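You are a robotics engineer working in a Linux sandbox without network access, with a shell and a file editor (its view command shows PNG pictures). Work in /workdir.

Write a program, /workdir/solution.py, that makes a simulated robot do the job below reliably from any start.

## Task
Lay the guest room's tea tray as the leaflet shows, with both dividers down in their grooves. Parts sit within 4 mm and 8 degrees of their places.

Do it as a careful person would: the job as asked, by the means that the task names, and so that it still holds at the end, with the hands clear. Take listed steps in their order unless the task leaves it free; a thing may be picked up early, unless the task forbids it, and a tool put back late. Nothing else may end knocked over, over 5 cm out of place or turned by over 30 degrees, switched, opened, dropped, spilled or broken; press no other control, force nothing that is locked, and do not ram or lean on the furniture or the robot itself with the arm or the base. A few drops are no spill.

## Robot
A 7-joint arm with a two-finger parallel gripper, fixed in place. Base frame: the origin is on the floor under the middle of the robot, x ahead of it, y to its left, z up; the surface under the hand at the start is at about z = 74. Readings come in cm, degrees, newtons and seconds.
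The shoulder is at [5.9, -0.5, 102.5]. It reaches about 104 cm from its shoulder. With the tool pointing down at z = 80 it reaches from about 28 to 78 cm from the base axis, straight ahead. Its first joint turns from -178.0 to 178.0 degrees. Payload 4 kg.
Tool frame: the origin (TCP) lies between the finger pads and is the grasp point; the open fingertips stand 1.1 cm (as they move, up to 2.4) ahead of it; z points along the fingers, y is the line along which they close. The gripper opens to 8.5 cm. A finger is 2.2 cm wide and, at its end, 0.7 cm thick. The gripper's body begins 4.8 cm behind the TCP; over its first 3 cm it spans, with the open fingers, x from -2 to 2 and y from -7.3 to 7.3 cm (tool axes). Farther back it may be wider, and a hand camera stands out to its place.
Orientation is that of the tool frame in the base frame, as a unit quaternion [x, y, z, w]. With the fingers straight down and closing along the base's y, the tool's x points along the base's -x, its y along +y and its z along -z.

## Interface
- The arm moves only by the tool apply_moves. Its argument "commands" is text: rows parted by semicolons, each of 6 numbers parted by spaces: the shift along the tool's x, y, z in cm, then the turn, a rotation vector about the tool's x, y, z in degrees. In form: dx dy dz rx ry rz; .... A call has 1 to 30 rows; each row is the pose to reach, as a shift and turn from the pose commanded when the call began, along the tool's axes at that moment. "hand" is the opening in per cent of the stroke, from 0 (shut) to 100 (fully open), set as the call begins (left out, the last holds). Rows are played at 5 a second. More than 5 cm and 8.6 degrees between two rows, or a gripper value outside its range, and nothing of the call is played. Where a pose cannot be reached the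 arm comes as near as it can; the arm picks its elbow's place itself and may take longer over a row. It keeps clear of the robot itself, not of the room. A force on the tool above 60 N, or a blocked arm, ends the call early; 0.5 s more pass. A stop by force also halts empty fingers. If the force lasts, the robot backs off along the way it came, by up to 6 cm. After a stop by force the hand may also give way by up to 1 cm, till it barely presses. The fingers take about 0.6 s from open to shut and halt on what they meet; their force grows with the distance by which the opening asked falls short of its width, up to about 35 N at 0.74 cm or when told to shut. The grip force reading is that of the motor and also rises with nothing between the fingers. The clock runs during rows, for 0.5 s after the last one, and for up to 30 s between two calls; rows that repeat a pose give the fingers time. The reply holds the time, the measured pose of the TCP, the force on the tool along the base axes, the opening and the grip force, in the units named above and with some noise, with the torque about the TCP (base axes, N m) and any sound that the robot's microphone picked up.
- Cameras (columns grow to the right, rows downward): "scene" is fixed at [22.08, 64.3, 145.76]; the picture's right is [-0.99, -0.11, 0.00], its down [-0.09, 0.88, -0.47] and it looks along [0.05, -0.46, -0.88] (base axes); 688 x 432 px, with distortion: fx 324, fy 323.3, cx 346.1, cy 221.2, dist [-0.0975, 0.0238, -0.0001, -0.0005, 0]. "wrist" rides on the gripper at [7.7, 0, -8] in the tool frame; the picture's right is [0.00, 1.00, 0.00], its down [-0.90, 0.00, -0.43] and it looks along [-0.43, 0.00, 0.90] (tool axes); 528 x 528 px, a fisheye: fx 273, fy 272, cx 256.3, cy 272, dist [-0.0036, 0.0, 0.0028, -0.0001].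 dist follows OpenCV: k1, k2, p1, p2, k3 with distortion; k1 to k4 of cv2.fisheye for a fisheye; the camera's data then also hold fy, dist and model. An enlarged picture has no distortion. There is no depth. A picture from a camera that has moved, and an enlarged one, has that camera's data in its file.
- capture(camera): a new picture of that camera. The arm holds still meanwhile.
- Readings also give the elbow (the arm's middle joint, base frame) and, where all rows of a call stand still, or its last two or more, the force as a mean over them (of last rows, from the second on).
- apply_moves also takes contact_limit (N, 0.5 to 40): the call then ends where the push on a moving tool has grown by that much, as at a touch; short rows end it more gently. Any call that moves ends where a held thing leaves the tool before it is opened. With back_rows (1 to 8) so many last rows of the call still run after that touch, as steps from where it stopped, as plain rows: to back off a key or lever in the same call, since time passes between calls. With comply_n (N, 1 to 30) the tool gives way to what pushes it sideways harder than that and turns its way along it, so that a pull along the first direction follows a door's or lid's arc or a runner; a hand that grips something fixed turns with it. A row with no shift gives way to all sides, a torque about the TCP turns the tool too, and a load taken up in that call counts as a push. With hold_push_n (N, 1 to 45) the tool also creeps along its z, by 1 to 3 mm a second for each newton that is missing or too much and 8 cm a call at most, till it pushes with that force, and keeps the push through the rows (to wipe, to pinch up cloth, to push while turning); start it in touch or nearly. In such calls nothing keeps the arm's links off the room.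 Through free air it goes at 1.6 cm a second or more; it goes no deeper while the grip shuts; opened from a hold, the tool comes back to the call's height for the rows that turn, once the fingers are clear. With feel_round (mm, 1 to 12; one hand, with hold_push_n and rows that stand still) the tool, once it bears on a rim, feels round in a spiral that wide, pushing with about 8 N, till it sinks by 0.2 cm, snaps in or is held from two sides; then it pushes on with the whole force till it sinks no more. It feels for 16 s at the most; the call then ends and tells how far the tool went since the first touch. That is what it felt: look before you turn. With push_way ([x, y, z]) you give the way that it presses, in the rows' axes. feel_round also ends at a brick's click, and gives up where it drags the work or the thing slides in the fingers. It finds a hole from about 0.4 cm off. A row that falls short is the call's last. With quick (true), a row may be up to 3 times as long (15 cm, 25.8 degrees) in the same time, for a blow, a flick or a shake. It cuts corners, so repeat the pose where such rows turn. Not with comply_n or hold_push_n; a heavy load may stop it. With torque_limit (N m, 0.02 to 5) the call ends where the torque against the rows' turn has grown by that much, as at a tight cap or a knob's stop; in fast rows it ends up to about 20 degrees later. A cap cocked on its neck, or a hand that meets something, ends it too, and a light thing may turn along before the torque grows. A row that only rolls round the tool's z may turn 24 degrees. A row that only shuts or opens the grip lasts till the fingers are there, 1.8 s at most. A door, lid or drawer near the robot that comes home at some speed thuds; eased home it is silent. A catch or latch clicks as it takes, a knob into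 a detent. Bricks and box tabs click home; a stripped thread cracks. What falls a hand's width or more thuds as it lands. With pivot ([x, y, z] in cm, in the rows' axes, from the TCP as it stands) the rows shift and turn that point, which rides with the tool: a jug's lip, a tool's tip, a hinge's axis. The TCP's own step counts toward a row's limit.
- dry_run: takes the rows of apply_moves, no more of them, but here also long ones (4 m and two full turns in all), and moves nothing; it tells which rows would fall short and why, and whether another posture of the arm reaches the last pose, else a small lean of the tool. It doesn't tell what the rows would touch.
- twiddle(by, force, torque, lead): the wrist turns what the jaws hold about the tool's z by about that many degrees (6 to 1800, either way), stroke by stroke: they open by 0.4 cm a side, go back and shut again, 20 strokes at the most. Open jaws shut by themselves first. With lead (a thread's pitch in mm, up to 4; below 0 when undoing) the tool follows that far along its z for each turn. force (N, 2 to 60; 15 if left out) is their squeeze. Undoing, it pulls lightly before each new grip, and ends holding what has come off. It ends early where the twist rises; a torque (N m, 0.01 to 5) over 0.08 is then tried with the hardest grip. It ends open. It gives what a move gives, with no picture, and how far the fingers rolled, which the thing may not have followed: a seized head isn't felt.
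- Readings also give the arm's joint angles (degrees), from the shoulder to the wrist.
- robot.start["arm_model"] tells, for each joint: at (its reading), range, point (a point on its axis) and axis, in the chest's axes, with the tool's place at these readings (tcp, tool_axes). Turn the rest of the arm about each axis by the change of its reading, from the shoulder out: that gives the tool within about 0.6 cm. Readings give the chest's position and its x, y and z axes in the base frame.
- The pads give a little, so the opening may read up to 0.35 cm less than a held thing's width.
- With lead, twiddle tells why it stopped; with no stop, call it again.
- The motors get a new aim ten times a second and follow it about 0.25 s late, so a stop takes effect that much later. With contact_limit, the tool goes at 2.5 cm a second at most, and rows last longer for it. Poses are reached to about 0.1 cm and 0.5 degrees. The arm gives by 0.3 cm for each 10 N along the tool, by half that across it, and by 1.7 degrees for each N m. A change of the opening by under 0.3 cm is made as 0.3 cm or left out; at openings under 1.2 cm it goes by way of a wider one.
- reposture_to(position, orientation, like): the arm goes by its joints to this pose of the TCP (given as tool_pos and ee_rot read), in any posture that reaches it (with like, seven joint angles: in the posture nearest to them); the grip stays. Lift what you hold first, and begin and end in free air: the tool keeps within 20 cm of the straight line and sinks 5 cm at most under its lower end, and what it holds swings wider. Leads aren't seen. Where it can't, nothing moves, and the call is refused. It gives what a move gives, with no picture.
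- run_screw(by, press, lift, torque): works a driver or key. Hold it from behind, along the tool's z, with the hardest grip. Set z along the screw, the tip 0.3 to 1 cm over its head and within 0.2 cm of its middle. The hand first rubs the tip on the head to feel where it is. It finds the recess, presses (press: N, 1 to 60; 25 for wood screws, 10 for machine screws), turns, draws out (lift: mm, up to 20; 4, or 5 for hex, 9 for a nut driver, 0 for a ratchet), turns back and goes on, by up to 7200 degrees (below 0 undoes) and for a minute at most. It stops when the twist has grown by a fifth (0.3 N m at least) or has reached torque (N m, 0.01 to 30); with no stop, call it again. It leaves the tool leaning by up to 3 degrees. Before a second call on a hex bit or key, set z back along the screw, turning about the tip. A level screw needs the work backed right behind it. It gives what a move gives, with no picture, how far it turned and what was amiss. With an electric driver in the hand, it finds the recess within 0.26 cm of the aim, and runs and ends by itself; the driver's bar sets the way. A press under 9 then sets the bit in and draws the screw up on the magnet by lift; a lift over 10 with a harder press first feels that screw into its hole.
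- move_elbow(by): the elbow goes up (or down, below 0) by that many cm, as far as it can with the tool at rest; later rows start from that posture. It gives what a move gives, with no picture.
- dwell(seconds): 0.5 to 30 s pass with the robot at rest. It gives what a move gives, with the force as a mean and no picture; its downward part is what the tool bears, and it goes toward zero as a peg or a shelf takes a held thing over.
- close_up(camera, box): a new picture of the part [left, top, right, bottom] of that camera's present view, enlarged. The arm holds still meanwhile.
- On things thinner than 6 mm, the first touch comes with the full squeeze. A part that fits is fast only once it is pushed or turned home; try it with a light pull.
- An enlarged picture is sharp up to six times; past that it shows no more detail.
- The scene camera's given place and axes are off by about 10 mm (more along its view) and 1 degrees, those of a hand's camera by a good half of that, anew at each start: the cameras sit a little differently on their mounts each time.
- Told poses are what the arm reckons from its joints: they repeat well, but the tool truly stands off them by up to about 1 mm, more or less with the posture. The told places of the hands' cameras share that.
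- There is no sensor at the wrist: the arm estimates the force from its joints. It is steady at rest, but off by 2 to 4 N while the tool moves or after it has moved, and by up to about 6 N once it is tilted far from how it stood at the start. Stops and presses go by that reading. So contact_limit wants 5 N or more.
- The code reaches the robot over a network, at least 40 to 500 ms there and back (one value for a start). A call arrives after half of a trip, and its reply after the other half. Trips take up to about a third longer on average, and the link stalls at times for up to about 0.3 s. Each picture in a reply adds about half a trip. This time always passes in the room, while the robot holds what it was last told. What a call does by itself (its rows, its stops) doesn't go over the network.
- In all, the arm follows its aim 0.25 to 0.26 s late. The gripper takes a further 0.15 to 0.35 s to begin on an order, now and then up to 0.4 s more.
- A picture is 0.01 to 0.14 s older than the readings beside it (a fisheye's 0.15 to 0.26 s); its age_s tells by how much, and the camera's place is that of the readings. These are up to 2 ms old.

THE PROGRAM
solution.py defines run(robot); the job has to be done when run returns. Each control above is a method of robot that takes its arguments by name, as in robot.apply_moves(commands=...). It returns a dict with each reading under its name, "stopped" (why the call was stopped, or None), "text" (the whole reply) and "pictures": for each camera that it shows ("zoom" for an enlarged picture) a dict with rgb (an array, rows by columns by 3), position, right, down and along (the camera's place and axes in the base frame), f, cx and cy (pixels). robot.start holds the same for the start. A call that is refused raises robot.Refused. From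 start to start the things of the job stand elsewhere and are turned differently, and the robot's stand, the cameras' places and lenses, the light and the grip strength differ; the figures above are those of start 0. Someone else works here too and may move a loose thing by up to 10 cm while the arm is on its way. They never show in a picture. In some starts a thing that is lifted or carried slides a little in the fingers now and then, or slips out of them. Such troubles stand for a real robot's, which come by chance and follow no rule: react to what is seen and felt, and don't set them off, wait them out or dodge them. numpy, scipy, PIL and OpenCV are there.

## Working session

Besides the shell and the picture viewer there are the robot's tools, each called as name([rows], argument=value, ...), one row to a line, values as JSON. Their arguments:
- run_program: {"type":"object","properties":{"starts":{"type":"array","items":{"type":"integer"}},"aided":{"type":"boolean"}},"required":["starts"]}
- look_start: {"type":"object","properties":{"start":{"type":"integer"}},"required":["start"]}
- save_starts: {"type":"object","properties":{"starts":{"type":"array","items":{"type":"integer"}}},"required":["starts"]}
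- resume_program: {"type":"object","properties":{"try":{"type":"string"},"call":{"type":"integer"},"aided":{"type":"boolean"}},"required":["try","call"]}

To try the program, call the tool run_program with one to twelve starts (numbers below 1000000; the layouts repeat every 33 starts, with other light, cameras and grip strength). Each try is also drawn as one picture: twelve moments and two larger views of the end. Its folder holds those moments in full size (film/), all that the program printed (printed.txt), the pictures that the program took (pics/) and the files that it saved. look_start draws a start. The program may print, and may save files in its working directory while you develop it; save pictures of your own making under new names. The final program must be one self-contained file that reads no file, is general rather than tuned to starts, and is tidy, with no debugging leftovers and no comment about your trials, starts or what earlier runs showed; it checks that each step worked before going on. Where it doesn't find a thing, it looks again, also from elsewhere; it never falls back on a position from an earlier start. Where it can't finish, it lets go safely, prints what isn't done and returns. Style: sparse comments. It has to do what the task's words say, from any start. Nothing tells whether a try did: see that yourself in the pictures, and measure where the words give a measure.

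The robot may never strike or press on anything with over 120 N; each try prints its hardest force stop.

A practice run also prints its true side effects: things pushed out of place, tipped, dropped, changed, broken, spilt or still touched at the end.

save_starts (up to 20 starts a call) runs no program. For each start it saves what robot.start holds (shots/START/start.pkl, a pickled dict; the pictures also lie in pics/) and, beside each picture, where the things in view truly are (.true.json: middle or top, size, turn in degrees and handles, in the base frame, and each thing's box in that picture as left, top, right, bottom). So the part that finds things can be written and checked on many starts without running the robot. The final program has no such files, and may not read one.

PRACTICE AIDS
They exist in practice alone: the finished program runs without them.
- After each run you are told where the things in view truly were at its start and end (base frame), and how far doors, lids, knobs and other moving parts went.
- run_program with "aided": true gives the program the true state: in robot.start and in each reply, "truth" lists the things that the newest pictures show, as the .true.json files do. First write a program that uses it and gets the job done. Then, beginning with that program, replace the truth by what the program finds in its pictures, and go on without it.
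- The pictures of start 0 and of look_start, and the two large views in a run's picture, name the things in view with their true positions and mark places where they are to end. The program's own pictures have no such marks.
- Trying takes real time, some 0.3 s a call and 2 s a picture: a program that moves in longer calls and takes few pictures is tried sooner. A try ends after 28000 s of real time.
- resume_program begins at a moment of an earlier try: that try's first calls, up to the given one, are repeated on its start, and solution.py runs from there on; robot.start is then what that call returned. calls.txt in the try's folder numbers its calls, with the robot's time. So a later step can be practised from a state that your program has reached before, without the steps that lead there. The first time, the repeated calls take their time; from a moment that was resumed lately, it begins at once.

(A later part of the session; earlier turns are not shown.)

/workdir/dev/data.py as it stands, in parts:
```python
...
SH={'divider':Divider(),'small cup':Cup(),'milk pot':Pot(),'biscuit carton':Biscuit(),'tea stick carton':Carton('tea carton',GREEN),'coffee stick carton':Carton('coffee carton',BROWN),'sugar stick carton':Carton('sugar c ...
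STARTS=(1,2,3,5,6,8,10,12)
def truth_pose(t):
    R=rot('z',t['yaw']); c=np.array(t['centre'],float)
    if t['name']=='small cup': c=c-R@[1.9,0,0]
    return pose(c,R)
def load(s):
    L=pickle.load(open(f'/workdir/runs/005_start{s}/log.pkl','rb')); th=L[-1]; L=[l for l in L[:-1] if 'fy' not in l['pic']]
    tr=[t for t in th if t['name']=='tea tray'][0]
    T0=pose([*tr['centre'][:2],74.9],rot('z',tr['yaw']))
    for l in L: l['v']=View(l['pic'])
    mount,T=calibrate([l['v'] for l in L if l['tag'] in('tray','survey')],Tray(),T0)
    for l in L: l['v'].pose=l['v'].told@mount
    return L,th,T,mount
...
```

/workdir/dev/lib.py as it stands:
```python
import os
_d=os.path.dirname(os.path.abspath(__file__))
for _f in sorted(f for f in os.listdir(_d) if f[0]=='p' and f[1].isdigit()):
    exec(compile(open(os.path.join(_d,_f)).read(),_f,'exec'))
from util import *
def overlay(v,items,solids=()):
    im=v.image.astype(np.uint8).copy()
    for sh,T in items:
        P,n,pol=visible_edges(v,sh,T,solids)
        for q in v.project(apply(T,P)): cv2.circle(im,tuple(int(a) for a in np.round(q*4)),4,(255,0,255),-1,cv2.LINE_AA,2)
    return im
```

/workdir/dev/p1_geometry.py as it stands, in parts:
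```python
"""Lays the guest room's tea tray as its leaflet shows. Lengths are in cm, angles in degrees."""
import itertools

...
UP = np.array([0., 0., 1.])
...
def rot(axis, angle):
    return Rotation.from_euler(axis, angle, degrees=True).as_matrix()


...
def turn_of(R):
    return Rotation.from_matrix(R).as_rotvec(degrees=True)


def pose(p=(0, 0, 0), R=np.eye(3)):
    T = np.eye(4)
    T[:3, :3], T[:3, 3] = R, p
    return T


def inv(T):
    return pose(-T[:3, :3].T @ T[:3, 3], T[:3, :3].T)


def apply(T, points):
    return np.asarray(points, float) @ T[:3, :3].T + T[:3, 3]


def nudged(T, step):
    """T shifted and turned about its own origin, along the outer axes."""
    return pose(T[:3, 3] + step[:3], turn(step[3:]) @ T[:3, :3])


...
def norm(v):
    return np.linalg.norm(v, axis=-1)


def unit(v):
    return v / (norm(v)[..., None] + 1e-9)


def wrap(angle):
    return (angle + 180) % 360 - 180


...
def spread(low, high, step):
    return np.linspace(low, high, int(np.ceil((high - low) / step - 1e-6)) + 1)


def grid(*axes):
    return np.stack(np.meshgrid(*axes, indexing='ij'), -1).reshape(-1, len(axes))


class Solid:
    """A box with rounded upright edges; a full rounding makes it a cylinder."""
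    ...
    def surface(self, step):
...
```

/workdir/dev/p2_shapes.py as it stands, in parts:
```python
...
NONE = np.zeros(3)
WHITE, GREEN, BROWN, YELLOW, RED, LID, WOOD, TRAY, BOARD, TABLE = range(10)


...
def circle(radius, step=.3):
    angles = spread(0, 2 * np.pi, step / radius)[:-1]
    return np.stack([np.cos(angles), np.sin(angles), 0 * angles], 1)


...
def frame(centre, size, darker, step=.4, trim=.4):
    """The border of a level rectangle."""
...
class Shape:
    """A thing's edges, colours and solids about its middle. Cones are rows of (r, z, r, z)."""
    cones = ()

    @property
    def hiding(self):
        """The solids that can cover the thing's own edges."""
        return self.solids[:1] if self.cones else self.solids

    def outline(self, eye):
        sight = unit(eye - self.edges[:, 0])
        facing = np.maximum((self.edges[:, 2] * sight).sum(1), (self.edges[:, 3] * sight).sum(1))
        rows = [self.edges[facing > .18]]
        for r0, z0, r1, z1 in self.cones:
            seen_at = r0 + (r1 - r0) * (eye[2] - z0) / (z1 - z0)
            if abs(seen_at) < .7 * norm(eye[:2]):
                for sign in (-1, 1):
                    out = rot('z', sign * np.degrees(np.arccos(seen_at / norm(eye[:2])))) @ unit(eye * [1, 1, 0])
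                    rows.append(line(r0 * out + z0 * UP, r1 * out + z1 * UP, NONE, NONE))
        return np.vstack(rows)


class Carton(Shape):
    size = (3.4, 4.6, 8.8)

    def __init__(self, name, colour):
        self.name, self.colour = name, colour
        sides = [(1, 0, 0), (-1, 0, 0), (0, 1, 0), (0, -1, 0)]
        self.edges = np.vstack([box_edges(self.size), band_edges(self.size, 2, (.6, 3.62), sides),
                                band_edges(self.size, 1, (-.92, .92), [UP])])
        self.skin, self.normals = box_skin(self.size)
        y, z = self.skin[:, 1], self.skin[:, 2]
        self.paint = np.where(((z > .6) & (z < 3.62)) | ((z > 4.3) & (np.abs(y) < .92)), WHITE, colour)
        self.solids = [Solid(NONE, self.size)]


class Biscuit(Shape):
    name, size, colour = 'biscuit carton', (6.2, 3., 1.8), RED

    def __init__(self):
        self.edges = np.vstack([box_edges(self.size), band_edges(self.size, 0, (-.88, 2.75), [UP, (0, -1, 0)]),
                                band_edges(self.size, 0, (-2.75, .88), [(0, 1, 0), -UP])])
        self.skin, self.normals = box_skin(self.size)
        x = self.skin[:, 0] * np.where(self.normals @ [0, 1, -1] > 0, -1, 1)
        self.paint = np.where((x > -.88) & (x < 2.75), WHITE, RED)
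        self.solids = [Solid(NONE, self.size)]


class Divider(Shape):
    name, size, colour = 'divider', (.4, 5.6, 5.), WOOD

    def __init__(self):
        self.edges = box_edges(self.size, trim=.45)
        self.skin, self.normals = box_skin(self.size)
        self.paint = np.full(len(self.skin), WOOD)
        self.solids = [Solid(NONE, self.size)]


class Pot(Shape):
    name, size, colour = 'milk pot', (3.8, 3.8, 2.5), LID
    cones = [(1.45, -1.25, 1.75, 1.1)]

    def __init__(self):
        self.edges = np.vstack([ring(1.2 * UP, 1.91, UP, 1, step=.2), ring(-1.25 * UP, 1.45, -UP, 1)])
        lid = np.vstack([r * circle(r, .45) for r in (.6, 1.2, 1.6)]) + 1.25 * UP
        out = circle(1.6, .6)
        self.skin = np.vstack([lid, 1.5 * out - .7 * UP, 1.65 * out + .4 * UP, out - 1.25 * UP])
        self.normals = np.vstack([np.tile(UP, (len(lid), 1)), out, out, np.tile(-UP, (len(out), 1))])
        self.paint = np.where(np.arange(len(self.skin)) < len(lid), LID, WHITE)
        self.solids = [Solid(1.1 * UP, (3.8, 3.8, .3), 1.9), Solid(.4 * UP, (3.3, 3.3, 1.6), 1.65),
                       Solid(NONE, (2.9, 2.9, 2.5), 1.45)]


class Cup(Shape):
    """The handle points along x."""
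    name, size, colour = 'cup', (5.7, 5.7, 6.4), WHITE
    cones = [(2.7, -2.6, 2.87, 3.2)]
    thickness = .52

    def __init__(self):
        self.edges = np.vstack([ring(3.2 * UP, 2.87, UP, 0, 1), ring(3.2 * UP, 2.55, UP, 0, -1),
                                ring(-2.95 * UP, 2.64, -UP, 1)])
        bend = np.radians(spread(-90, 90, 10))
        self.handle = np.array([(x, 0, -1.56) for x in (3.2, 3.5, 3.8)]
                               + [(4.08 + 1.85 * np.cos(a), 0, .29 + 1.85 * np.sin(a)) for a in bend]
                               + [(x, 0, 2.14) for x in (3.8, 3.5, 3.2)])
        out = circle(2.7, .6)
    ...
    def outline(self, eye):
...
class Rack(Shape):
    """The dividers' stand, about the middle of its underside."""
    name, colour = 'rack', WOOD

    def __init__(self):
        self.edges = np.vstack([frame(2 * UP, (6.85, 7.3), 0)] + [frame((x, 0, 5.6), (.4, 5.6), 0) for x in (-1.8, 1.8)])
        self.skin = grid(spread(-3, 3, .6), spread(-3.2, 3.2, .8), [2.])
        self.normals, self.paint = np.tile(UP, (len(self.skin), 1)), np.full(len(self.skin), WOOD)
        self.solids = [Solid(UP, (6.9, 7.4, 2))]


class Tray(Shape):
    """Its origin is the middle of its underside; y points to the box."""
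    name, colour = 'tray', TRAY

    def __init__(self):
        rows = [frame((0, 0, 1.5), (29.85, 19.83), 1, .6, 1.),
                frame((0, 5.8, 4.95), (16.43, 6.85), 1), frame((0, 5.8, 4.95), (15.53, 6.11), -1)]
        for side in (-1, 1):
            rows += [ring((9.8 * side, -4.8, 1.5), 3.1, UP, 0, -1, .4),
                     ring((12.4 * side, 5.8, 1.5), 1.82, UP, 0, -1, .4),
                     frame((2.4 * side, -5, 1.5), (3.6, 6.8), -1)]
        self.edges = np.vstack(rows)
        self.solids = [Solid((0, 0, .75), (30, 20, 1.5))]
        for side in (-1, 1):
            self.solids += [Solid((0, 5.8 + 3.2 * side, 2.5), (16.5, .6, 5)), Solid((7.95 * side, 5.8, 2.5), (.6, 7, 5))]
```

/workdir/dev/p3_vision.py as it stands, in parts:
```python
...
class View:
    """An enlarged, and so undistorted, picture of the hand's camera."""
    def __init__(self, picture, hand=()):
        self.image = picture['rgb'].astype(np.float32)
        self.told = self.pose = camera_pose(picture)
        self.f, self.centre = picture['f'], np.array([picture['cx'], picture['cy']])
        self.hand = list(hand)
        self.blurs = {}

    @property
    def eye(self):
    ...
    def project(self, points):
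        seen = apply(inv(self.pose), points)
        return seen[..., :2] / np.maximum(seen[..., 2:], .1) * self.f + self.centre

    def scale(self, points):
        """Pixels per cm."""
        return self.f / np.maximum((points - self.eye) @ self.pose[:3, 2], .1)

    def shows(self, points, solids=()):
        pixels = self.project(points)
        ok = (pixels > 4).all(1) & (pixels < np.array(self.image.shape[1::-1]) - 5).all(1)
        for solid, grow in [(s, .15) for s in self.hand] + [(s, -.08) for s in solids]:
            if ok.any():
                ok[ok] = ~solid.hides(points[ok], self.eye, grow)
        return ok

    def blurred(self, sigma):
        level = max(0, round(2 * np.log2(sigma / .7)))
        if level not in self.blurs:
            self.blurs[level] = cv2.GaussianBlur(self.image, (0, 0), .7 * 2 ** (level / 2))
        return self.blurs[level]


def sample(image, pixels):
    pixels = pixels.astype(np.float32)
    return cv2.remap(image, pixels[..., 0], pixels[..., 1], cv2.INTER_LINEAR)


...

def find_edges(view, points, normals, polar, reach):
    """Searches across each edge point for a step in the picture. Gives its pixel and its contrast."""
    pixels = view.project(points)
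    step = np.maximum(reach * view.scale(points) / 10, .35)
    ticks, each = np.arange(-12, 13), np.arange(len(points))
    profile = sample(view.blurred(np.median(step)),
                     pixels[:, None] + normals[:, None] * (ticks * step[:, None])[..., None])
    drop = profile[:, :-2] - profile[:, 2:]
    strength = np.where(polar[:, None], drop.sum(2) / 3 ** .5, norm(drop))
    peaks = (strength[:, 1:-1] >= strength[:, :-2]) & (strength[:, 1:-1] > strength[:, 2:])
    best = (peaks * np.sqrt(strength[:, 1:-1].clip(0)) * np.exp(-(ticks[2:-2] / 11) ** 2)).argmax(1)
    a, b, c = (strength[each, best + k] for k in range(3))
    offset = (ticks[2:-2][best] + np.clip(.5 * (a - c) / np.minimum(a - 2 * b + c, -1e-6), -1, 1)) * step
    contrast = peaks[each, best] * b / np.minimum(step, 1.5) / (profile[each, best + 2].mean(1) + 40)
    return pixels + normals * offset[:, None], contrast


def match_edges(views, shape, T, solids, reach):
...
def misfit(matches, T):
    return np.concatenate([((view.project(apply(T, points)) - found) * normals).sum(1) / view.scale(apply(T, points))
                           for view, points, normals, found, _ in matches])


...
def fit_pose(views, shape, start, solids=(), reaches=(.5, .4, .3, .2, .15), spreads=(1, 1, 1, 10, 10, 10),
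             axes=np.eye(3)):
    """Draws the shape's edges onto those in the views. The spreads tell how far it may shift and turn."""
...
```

View /tmp/a.png

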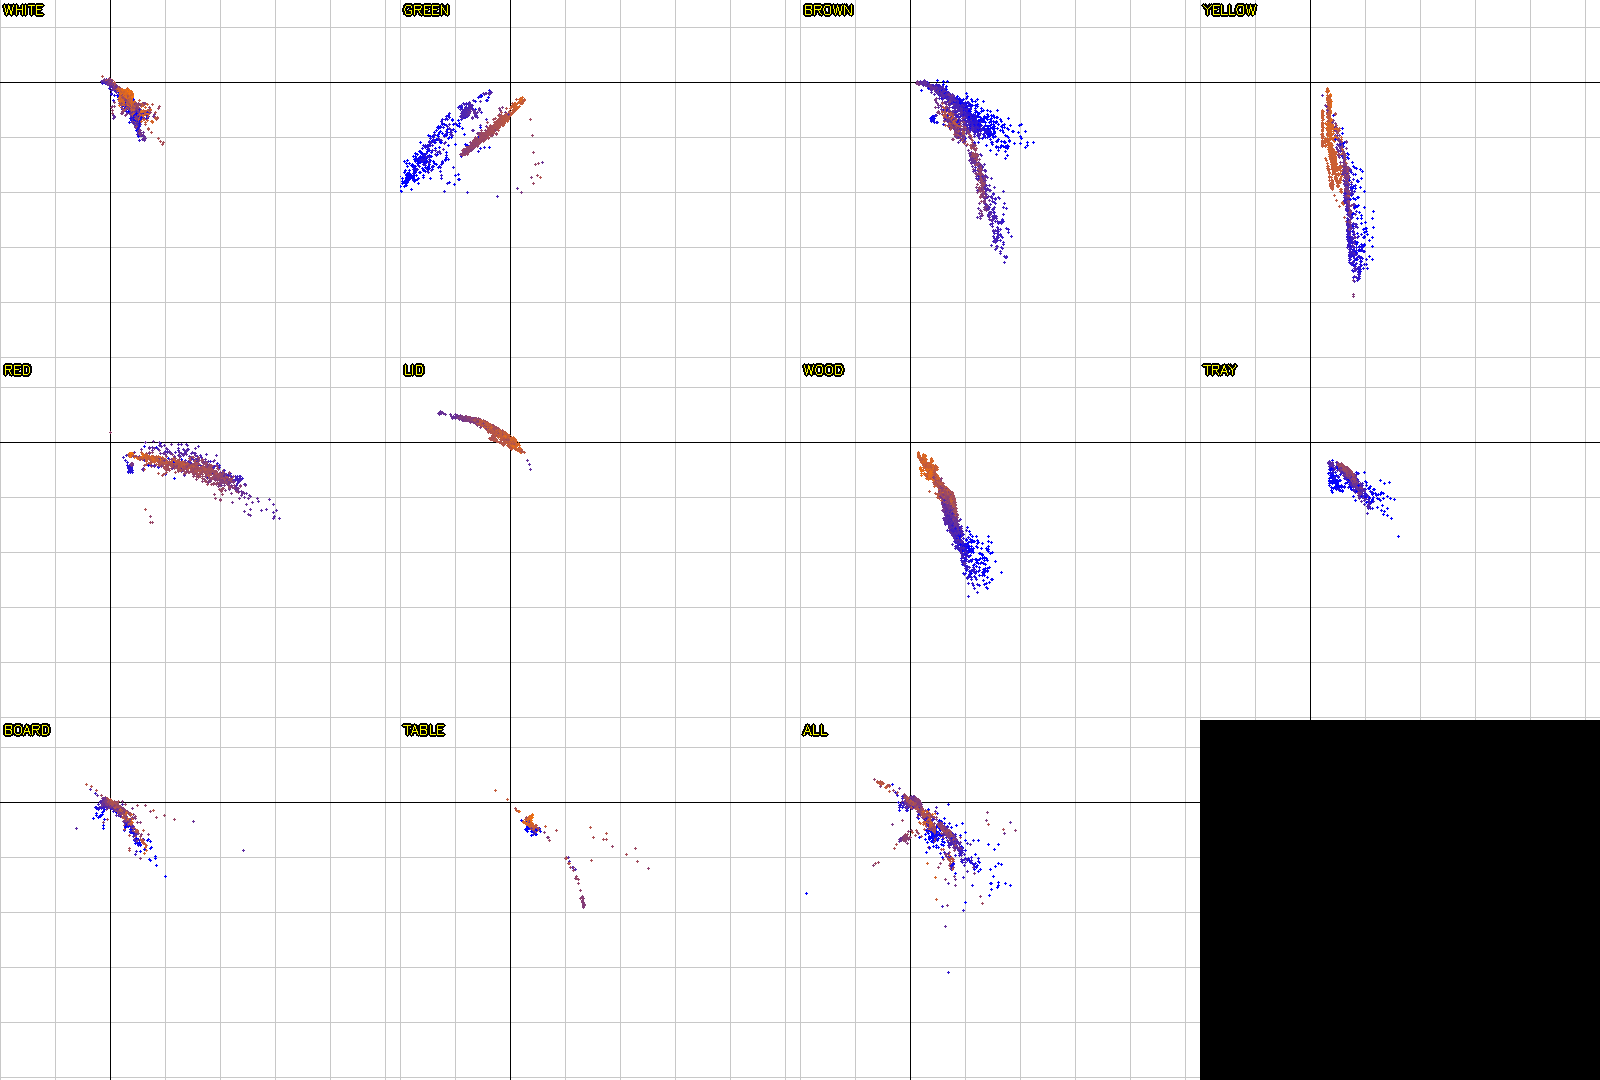

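```bash
cd /workdir/dev; python3 - <<'E'
s=open('p2_shapes.py').read()
s=s.replace('''WHITE, GREEN, BROWN, YELLOW, RED, LID, WOOD, TRAY, BOARD, TABLE = range(10)
''','''WHITE, GREEN, BROWN, YELLOW, RED, LID, WOOD, TRAY = range(8)
# Hue, its tolerance, and the least and greatest saturation of each colour.
COLOURS = [(0, 360, -1, .17), (-148, 30, .2, 9), (-43, 28, .3, 9), (-83, 11, .25, 9), (-6, 15, .3, 9),
           (142, 25, .36, 9), (-64, 12, .25, 9), (-33, 25, .1, .6)]
''')
s=s.replace('''    """A thing's edges, colours and solids about its middle. Cones are rows of (r, z, r, z)."""
    cones = ()
''','''    """A thing's edges, colours and solids about its middle.

    Cones are rows of (r, z, r, z). Rests are the ways it can lie, each with the span of headings that
    look different; the first is the usual one. Cell is the fineness with which it is searched for.
    """
    cones = ()
    rests = [(np.eye(3), 360)]
    cell = .2

    @functools.cached_property
    def hull(self):
        return np.vstack([solid.surface(.6) for solid in self.solids])
''')
s=s.replace('''    size = (3.4, 4.6, 8.8)
''','''    size = (3.4, 4.6, 8.8)
    rests = [(np.eye(3), 180), (rot('y', 90), 360), (rot('x', 90), 360)]
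''')
s=s.replace('''(6.2, 3., 1.8), RED
''','''(6.2, 3., 1.8), RED
    rests = [(np.eye(3), 360), (rot('x', 90), 360), (rot('y', 90), 360)]
''')
s=s.replace('''(.4, 5.6, 5.), WOOD
''','''(.4, 5.6, 5.), WOOD
    rests = [(rot('y', 90), 180)]
''')
s=s.replace('''    cones = [(1.45, -1.25, 1.75, 1.1)]
''','''    cones = [(1.45, -1.25, 1.75, 1.1)]
    rests = [(np.eye(3), 1), (rot('y', 80), 360), (rot('y', 180), 1)]
''')
s=s.replace('''    thickness = .52
''','''    rests = [(np.eye(3), 360), (rot('x', 90) @ rot('z', -25), 360), (rot('x', 90) @ rot('z', 205), 360)]
    thickness = .52
''')
s=s.replace('''    name, colour = 'rack', WOOD
''','''    name, size, colour = 'rack', (6.9, 7.4, 2), WOOD
    rests = [(np.eye(3), 180)]
''')
s=s.replace('''    name, colour = 'tray', TRAY
''','''    name, size, colour = 'tray', (30, 20, 1.5), TRAY
    cell = .6
''')
s=s.replace('''        self.edges = np.vstack(rows)
        self.solids = [Solid((0, 0, .75), (30, 20, 1.5))]
''','''        self.edges = np.vstack(rows)
        self.skin = grid(spread(-14, 14, 2), spread(-9, 9, 2), [1.5])
        self.normals, self.paint = np.tile(UP, (len(self.skin), 1)), np.full(len(self.skin), TRAY)
        self.solids = [Solid((0, 0, .75), self.size)]
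''')
s+='''

class Board(Shape):
    """Its origin is the middle of its top."""
    name, size = 'board', (78, 34, .9)

    def __init__(self):
        self.edges = frame(NONE, self.size, 0, 1., 3.)
        self.solids = [Solid(-.45 * UP, self.size)]
'''
open('p2_shapes.py','w').write(s)
s=open('p1_geometry.py').read()
s=s.replace('import itertools','import functools\nimport itertools')
open('p1_geometry.py','w').write(s)
s=open('p3_vision.py').read()
s=s.replace('''        self.blurs = {}
''','''        self.blurs = {}
        self.white = None
''')
s=s.replace('''

def sample(image''','''
    def balance(self, board_points=None):
        """Takes the picture's white point from the blue of the board."""
        if board_points is not None and len(board_points) > 20:
            blue = chroma(sample(self.blurred(2), self.project(board_points)[None])[0])
        else:
            blue = chroma(self.blurred(2)[::6, ::6].reshape(-1, 3))
            blue = blue[np.argsort(blue @ [1, -1])[:len(blue) // 4]]
        self.white = np.median(blue, 0) + [.17, -.18]

    def likeness(self, rgb, colour):
        hue, tolerance, least, most = COLOURS[colour]
        tint = chroma(rgb) - self.white
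        off = np.abs(wrap(np.degrees(np.arctan2(tint[..., 1], tint[..., 0])) - hue))
        depth = norm(tint)
        return (np.clip((tolerance - off) / 8 + .5, 0, 1) * np.clip((depth - least) / .1 + .5, 0, 1)
                * np.clip((most - depth) / .1 + .5, 0, 1)).astype(np.float32)


def chroma(rgb):
    return np.log((rgb[..., ::2] + 6) / (rgb[..., 1:2] + 6))


def sample(image''')
s=s.replace('''def find_edges(''','''def visible_skin(view, shape, T, solids):
    facing = (unit(apply(inv(T), view.eye) - shape.skin) * shape.normals).sum(1)
    ok = (facing > .25) & view.shows(apply(T, shape.skin), solids)
    return apply(T, shape.skin[ok]), shape.paint[ok], facing[ok]


def find_edges(''')
s+='''

def edge_support(views, shape, T, solids=()):
    """The share of the visible edge points that the views confirm, and their number."""
    good = []
    for match in match_edges(views, shape, T, solids, .25):
        tolerance = .08 + 1.2 / match[0].scale(T[:3, 3])
        good.append(match[4] * np.exp(-(misfit([match], T) / tolerance) ** 2))
    count = sum(map(len, good))
    return (np.concatenate(good).sum() / (count + 5) if good else 0.), count


def colour_support(views, shape, T, solids=()):
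    """How well the views show the shape's colours where they should be."""
    sums = np.zeros((len(COLOURS), 2))
    for view in views:
        points, paint, facing = visible_skin(view, shape, T, solids)
        for colour in set(paint):
            rgb = sample(view.blurred(1), view.project(points[paint == colour])[None])[0]
            sums[colour] += view.likeness(rgb, colour) @ facing[paint == colour], facing[paint == colour].sum()
    sums[shape.colour] *= 3
    return sums[:, 0].sum() / (sums[:, 1].sum() + 1)


# ---------------------------------------------------------------- searching

class Plan:
    """A view laid out on a level plane: cells along the base's x and y about a centre."""

    def __init__(self, view, centre, cells, cell):
        self.view, self.centre, self.cells, self.cell = view, np.array(centre, float), cells, cell
        ticks = np.arange(-cells, cells + 1) * cell
        self.points = grid(ticks, ticks, [0.]).reshape(len(ticks), len(ticks), 3) + centre
        self.shown = view.shows(self.points.reshape(-1, 3)).reshape(len(ticks), -1)
        self.image = sample(view.blurred(max(.7, .5 * cell * view.scale(self.centre))), view.project(self.points))

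    def cells_of(self, points):
        eye = self.view.eye
        on_plane = eye + (points - eye) * ((self.centre[2] - eye[2]) / (points[:, 2:] - eye[2]))
        return (on_plane - self.centre)[:, :2] / self.cell + self.cells

    def colours(self, colour):
        return self.view.likeness(self.image, colour) * self.shown

    def edges(self):
        """Edge strength for eight directions of the edge's normal."""
        gx, gy = (cv2.Sobel(self.image, -1, *order) / (self.image.mean(2, keepdims=True) + 40)
                  for order in ((0, 1), (1, 0)))
        xx, yy, xy = (gx * gx).sum(2), (gy * gy).sum(2), (gx * gy).sum(2)
        power = xx + yy + 1e-6
        power_max = cv2.dilate(power, np.ones((3, 3), np.uint8))
        strength = np.clip(np.sqrt(power) / .6, 0, 1) * np.sqrt(power / power_max) * self.shown
        return np.array([strength * (((xx - yy) * np.cos(a) + 2 * xy * np.sin(a)) / power).clip(0) ** 2
                         for a in np.arange(8) * np.pi / 4], np.float32)


def peaks(score, count, apart):
    score, found = score.copy(), []
    for _ in range(count):
        i, j = np.unravel_index(score.argmax(), score.shape)
        found.append((score[i, j], i, j))
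        score[max(i - apart, 0):i + apart + 1, max(j - apart, 0):j + apart + 1] = 0
    return found


def hints(views, shape, centre, radius, count):
    """Places about the centre where the shape's colour shows, or for a cup its rim."""
    cell = 1.5 * shape.cell
    height = 6.4 if isinstance(shape, Cup) else .6 * shape.size[2]
    plans = [Plan(view, centre + height * UP, int(radius / cell), cell) for view in views]
    seen = np.maximum(sum(plan.shown for plan in plans), 1).astype(np.float32)
    if isinstance(shape, Cup):
        edges = sum(plan.edges() for plan in plans) / seen
        out = circle(2.75)
        bins = np.round(np.arctan2(out[:, 1], out[:, 0]) * 8 / np.pi).astype(int) % 8
        score = np.mean([np.roll(edges[b], -np.round(o[:2] * 2.8 / cell).astype(int), (0, 1))
                         for b, o in zip(bins, out)], 0)
    else:
        score = cv2.GaussianBlur(sum(plan.colours(shape.colour) for plan in plans) / seen, (0, 0),
                                 .35 * shape.size[1] / cell)
    return [plans[0].points[i, j] for value, i, j in peaks(score, count, int(15 * shape.cell / cell)) if value > .04]


def sweep(views, shape, start, span, solids):
    """Tries all headings and small shifts about the start pose. Gives the two likeliest poses."""
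    shifts, top = 14, apply(start, shape.skin)[:, 2].max()
    headings = np.arange(0, span, 5 if shape.cell > .3 else 10)
    poses = [nudged(start, np.array([0, 0, 0, 0, 0, h])) for h in headings]
    sums = np.zeros((2, len(poses), 2 * shifts + 1, 2 * shifts + 1))
    counts = np.full((2, len(poses), 1, 1), 10.)
    cells = shifts + int((norm(shape.hull).max() + 3) / shape.cell)
    for view in views:
        plan = Plan(view, [*start[:2, 3], top], cells, shape.cell)
        paints = sorted(set(shape.paint))
        layers = plan.edges(), np.array([plan.colours(c) * (.5 + .5 * (c == shape.colour)) for c in paints])
        windows = [np.lib.stride_tricks.sliding_window_view(m, sums.shape[2:], (1, 2)) for m in layers]
        for k, T in enumerate(poses):
            edges = shape.outline(apply(inv(T), view.eye))[::2]
            edges = edges[view.shows(apply(T, edges[:, 0]), [s.at(T) for s in shape.hiding] + solids)]
            at = plan.cells_of(apply(T, edges[:, 0]))
            along = plan.cells_of(apply(T, edges[:, 0] + .01 * edges[:, 1])) - at
            bins = np.round(np.arctan2(along[:, 0], -along[:, 1]) * 8 / np.pi).astype(int) % 8
            skin, paint, _ = (a[::2] for a in visible_skin(view, shape, T, solids))
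            for m, (layer, cell) in enumerate([(bins, at), (np.searchsorted(paints, paint), plan.cells_of(skin))]):
                cell = np.round(cell).astype(int) - shifts
                ok = ((cell >= 0) & (cell < windows[m].shape[1])).all(1)
                sums[m, k] += windows[m][layer[ok], cell[ok, 0], cell[ok, 1]].sum(0)
                counts[m, k] += ok.sum()
    score = sums[0] / counts[0] + .35 * sums[1] / counts[1]
    found = []
    for _ in range(min(2, len(poses))):
        k, i, j = np.unravel_index(score.argmax(), score.shape)
        found.append((score[k, i, j], pose([(i - shifts) * shape.cell, (j - shifts) * shape.cell, 0]) @ poses[k]))
        score[np.abs(wrap((headings - headings[k]) * 360 / span)) < 50] = 0
    return found
'''
open('p3_vision.py','w').write(s)
E
cat > /tmp/t.py <<'E'
import sys,time; sys.path.insert(0,'/workdir/dev')
from data import *
def rest(sh,R,xy,z): return pose([*xy[:2],z-(sh.hull@R.T)[:,2].min()],R)
for s in STARTS:
    L,th,T,m=load(s)
    print('start',s)
    v=View(L[0]['pic']); v.balance(); tr=Tray(); t0=time.time()
    for h in hints([v],tr,np.array([35,30,74.9]),70,2):
        sc,P=sweep([v],tr,pose([*h[:2],74.9]),360,[])[0]
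        P=fit_pose([v],tr,P,reaches=(1.5,1.2,1,.7,.5,.4),spreads=(2,2,2,1,1,5))
        print('   tray %.2f'%sc,(P[:3,3]-T[:3,3]).round(1),turn_of(P[:3,:3])[2].round(),'%.2f %d'%edge_support([v],tr,P),end=';')
    print(' t %.1f'%(time.time()-t0))
    V=[l['v'] for l in L if l['tag']=='survey']; sol=[x.at(T) for x in tr.solids]
    B=apply(T,grid(spread(-38,38,1.5),spread(-18.5,13.5,1.5),[0.]))
    for v in V: v.balance(B[v.shows(B,sol)])
    for name,sh in list(SH.items())[1:]+[('rack',Rack())]:
        t0=time.time();o=[]
        tp=[truth_pose(t) for t in th if t['name']==name] or [T@pose((-22.5,7.5,0))]
        for h in hints(V,sh,apply(T,[0,-2.5,0]),52,5):
            W=[v for v in V if v.shows(h[None])[0]]
            best=None
            for sc,P in sweep(W,sh,rest(sh,np.eye(3),h,74.9),sh.rests[0][1],sol):
                P=fit_pose(W,sh,P,sol,spreads=(1,1,.3,4,4,10))
                e,n=edge_support(W,sh,P,sol);c=colour_support(W,sh,P,sol)
                if best is None or e+c*.5>best[1]+best[2]*.5: best=(sc,e,c,P)
            d=min(norm(best[3][:3,3]-q[:3,3]) for q in tp)
            o.append('%s%.2f/%.2f/%.2f'%(('[%.1f]'%d if d<2.5 else '',)+best[:3]))
        print('   %-8s'%name[:8],'  '.join(o),' t %.1f'%(time.time()-t0))
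E
python3 /tmp/t.py
```

```text
start 1
   tray 0.44 [-24.1  57.7   1. ] -92.0 0.36 474;   tray 0.41 [-21.2  57.5  -1.4] -135.0 0.27 618; t 0.2
   small cu [0.1]0.83/0.93/1.00  [0.1]0.77/0.90/0.93  0.41/0.24/0.84  0.36/0.36/0.43  0.29/0.23/0.68  t 1.0
   milk pot [0.0]0.82/0.87/0.91  [0.1]0.86/0.87/0.91  0.32/0.64/0.36  [0.0]0.64/0.86/0.91  [0.1]0.38/0.84/0.91  t 0.6
   biscuit  [0.1]0.70/0.92/0.79  [0.2]0.70/0.91/0.83  0.44/0.52/0.01  0.31/0.55/0.11  [0.1]0.74/0.92/0.80  t 1.1
   tea stic 0.26/0.17/0.83  0.29/0.20/0.83  0.30/0.27/0.83  0.28/0.23/0.81  0.27/0.17/0.83  t 0.6
   coffee s 0.41/0.57/0.51  0.00/0.00/0.00  0.43/0.55/0.57  0.27/0.51/0.31  0.38/0.46/0.55  t 0.5
   sugar st 0.22/0.53/0.07  0.27/0.54/0.04  [0.2]0.64/0.97/0.15  0.24/0.46/0.06  t 0.5
   rack     [0.1]0.75/0.86/0.87  [0.2]0.66/0.85/0.87  [0.1]0.68/0.86/0.88  [0.1]0.66/0.86/0.87  [0.1]0.64/0.72/0.88  t 0.8
start 2
   tray 0.48 [-9.  67.2  0.7] -103.0 0.29 354;   tray 0.42 [-10.1  62.2   0.4] -102.0 0.30 460; t 0.2
   small cu [0.1]0.74/0.86/0.98  [0.1]0.78/0.92/1.00  0.41/0.29/0.55  0.32/0.41/0.25  0.36/0.37/0.63  t 1.0
   milk pot [0.2]0.78/0.92/0.89  [0.0]0.74/0.87/0.87  0.32/0.57/0.38  0.23/0.54/0.22  [0.7]0.46/0.61/0.68  t 0.5
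   biscuit  [0.1]0.72/0.95/0.87  [0.1]0.66/0.92/0.94  [0.1]0.65/0.92/0.94  0.32/0.60/0.26  0.34/0.63/0.08  t 0.6
   tea stic 0.33/0.25/0.83  0.34/0.33/0.80  0.35/0.37/0.83  0.35/0.38/0.78  0.30/0.31/0.82  t 0.4
   coffee s 0.34/0.58/0.59  0.43/0.55/0.65  0.26/0.59/0.15  0.34/0.48/0.52  0.34/0.55/0.30  t 0.5
   sugar st [0.2]0.79/0.95/0.84  [0.2]0.71/0.95/0.84  [0.2]0.82/0.95/0.84  0.25/0.43/0.14  0.60/0.95/0.14  t 0.5
   rack     [0.1]0.79/0.89/0.92  [0.1]0.78/0.89/0.92  [0.1]0.76/0.88/0.92  [0.1]0.57/0.89/0.92  [0.1]0.63/0.89/0.92  t 0.9
start 3
   tray 0.46 [-39.6  54.4   0.6] 98.0 0.23 606;   tray 0.47 [-25.8  52.4   0.7] -121.0 0.22 603; t 0.2
   small cu [0.2]0.84/0.87/1.00  [0.1]0.75/0.90/0.90  0.41/0.32/0.42  0.33/0.42/0.29  0.29/0.37/0.15  t 1.0
   milk pot [0.1]0.83/0.93/0.88  [0.2]0.77/0.81/0.87  0.29/0.58/0.44  [0.1]0.67/0.93/0.88  [0.2]0.61/0.81/0.86  t 0.4
   biscuit  [0.1]0.67/0.79/0.88  [0.1]0.69/0.85/0.80  [0.5]0.70/0.87/0.87  [0.1]0.69/0.85/0.80  [0.1]0.56/0.80/0.88  t 1.1
   tea stic 0.24/0.02/0.83  0.25/0.03/0.83  0.26/0.10/0.83  0.33/0.14/0.79  0.24/0.01/0.83  t 0.4
   coffee s 0.23/0.37/0.53  0.31/0.49/0.39  0.43/0.55/0.56  0.33/0.47/0.41  0.36/0.62/0.83  t 0.7
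   sugar st [0.3]0.56/0.84/0.67  [0.3]0.70/0.87/0.55  0.34/0.52/0.22  0.28/0.58/0.17  [0.3]0.61/0.87/0.55  t 0.5
   rack     [0.1]0.78/0.87/0.90  [0.1]0.68/0.87/0.90  [0.1]0.73/0.86/0.90  [0.0]0.64/0.88/0.90  [0.0]0.68/0.88/0.90  t 0.7
start 5
   tray 0.46 [-8.5 69.4 -0.5] -102.0 0.22 346;   tray 0.42 [-16.2  61.9  -0.6] 47.0 0.16 287; t 0.1
   small cu [0.1]0.77/0.88/1.00  [0.2]0.73/0.82/1.00  0.36/0.30/0.63  0.32/0.30/0.28  0.36/0.35/0.40  t 1.2
   milk pot [0.2]0.88/0.89/0.86  0.33/0.56/0.57  0.26/0.56/0.22  [0.1]0.75/0.86/0.58  [0.2]0.88/0.88/0.86  t 0.5
   biscuit  [0.2]0.73/0.82/0.85  [0.1]0.76/0.92/0.80  0.30/0.48/0.29  [0.9]0.44/0.49/0.66  [0.1]0.74/0.92/0.80  t 0.6
   tea stic 0.30/0.21/0.72  0.29/0.11/0.74  0.27/0.09/0.72  0.32/0.15/0.74  0.26/0.07/0.71  t 0.5
   coffee s 0.30/0.53/0.82  0.39/0.37/0.51  0.26/0.44/0.65  0.47/0.55/0.58  0.39/0.52/0.57  t 0.6
   sugar st 0.33/0.44/0.40  0.35/0.48/0.44  0.31/0.48/0.35  0.33/0.48/0.35  [0.2]0.44/0.88/0.52  t 0.5
   rack     [0.1]0.78/0.89/0.85  [0.1]0.65/0.89/0.86  [0.3]0.73/0.77/0.84  [0.1]0.76/0.89/0.85  [0.1]0.58/0.88/0.86  t 0.7
start 6
   tray 0.47 [-14.   65.5   0.8] -115.0 0.19 590;   tray 0.48 [-15.2  62.7   0.7] -115.0 0.21 590; t 0.2
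   small cu [0.1]0.83/0.92/1.00  [0.0]0.74/0.92/0.91  0.49/0.47/0.91  0.32/0.39/0.30  0.33/0.27/0.59  t 1.0
   milk pot [0.1]0.83/0.87/0.86  [0.1]0.83/0.82/0.82  0.24/0.47/0.28  0.26/0.50/0.17  [0.1]0.84/0.87/0.86  t 0.5
   biscuit  [0.0]0.70/0.85/0.85  [0.0]0.59/0.88/0.90  [0.0]0.62/0.89/0.93  [0.0]0.75/0.85/0.85  [0.0]0.56/0.88/0.90  t 1.0
   tea stic 0.22/0.08/0.78  0.23/0.01/0.83  0.21/0.01/0.81  0.24/0.02/0.83  0.32/0.13/0.83  t 0.4
   coffee s 0.28/0.37/0.79  0.32/0.38/0.92  0.45/0.55/0.65  0.28/0.45/0.39  0.27/0.47/0.40  t 0.4
   sugar st [0.1]0.68/0.94/0.73  [0.1]0.70/0.94/0.74  [0.1]0.70/0.93/0.73  [0.7]0.38/0.50/0.56  [0.8]0.51/0.64/0.60  t 0.9
   rack     [0.1]0.81/0.90/0.91  [0.1]0.75/0.90/0.91  [0.1]0.73/0.90/0.91  [0.0]0.71/0.90/0.91  [0.3]0.69/0.77/0.91  t 0.7
start 8
   tray 0.45 [-42.2  63.3   1.2] 91.0 0.37 554;   tray 0.47 [-42.3  62.3   1.4] 91.0 0.38 563; t 0.2
   small cu [0.5]0.83/0.88/1.00  [0.1]0.80/0.90/0.99  0.28/0.28/0.58  0.34/0.41/0.30  0.32/0.49/0.08  t 1.2
   milk pot [0.2]0.81/0.93/0.88  0.36/0.60/0.67  [0.1]0.88/0.91/0.89  0.28/0.64/0.23  [0.2]0.77/0.93/0.88  t 0.5
   biscuit  [0.2]0.63/0.86/0.76  [0.1]0.53/0.85/0.70  [0.1]0.71/0.91/0.88  0.31/0.57/0.20  0.31/0.57/0.20  t 0.9
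   tea stic 0.21/0.15/0.83  0.21/0.17/0.83  0.22/0.16/0.83  0.22/0.16/0.83  0.22/0.19/0.81  t 0.5
   coffee s 0.33/0.59/0.54  0.30/0.65/0.75  0.44/0.58/0.57  0.34/0.66/0.44  0.29/0.65/0.85  t 0.7
   sugar st 0.37/0.49/0.31  [0.1]0.75/0.95/0.90  [0.1]0.56/0.94/0.87  0.35/0.56/0.31  0.41/0.51/0.30  t 0.9
   rack     [0.0]0.76/0.87/0.91  [0.0]0.78/0.87/0.91  [0.1]0.62/0.88/0.93  [0.1]0.55/0.88/0.93  [0.0]0.70/0.87/0.91  t 0.7
start 10
   tray 0.45 [-22.2  57.3  -0.6] 45.0 0.27 577;   tray 0.44 [-27.2  51.5  -0.2] 42.0 0.24 585; t 0.2
   small cu [0.3]0.85/0.92/1.00  [0.0]0.67/0.81/0.87  0.28/0.30/0.55  0.39/0.33/0.45  0.32/0.40/0.28  t 1.1
   milk pot 0.45/0.64/0.69  [0.1]0.91/0.89/0.87  [0.1]0.77/0.77/0.84  0.27/0.58/0.25  0.25/0.61/0.24  t 0.3
   biscuit  [0.3]0.65/0.83/0.78  [0.2]0.56/0.79/0.58  0.30/0.56/0.16  0.32/0.65/0.09  0.32/0.52/0.20  t 0.8
   tea stic 0.20/0.06/0.83  0.18/0.08/0.79  0.19/0.05/0.83  0.21/0.13/0.81  0.19/0.12/0.80  t 0.6
   coffee s 0.32/0.49/0.81  0.33/0.57/0.81  0.33/0.48/0.67  0.41/0.57/0.82  0.42/0.57/0.81  t 0.6
   sugar st 0.31/0.43/0.23  [0.1]0.69/0.90/0.91  [0.1]0.75/0.88/0.89  [0.1]0.62/0.88/0.90  0.30/0.43/0.23  t 0.7
   rack     [0.1]0.78/0.90/0.92  [0.1]0.82/0.90/0.92  [0.1]0.76/0.90/0.92  [0.1]0.60/0.89/0.92  [0.1]0.55/0.90/0.92  t 0.7
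start 12
   tray 0.58 [-0.2 -0.5 -0. ] -44.0 0.69 602;   tray 0.53 [-0.2 -0.5 -0.1] -44.0 0.70 602; t 0.2
   small cu [0.1]0.79/0.90/1.00  [0.2]0.85/0.89/1.00  0.34/0.33/0.32  0.32/0.38/0.22  0.30/0.38/0.15  t 1.1
   milk pot [0.1]0.86/0.87/0.87  [0.1]0.88/0.87/0.86  0.33/0.60/0.54  0.23/0.52/0.30  0.32/0.52/0.58  t 0.3
   biscuit  [0.2]0.69/0.88/0.91  [0.2]0.65/0.90/0.89  [0.1]0.69/0.90/0.89  0.28/0.55/0.20  0.38/0.47/0.02  t 0.7
   tea stic 0.21/0.03/0.83  0.20/0.06/0.82  0.23/0.07/0.83  0.25/0.09/0.83  0.23/0.10/0.81  t 0.3
   coffee s 0.31/0.51/0.82  0.35/0.50/0.84  0.39/0.53/0.77  0.37/0.53/0.84  0.34/0.43/0.80  t 0.4
   sugar st [0.3]0.75/0.92/0.90  [0.3]0.72/0.92/0.90  [0.7]0.49/0.63/0.82  [0.3]0.73/0.92/0.90  0.28/0.43/0.10  t 0.6
   rack     [0.1]0.80/0.89/0.91  [0.1]0.68/0.88/0.91  [0.1]0.75/0.90/0.90  [0.1]0.65/0.88/0.91  [0.1]0.72/0.89/0.90  t 0.7
```

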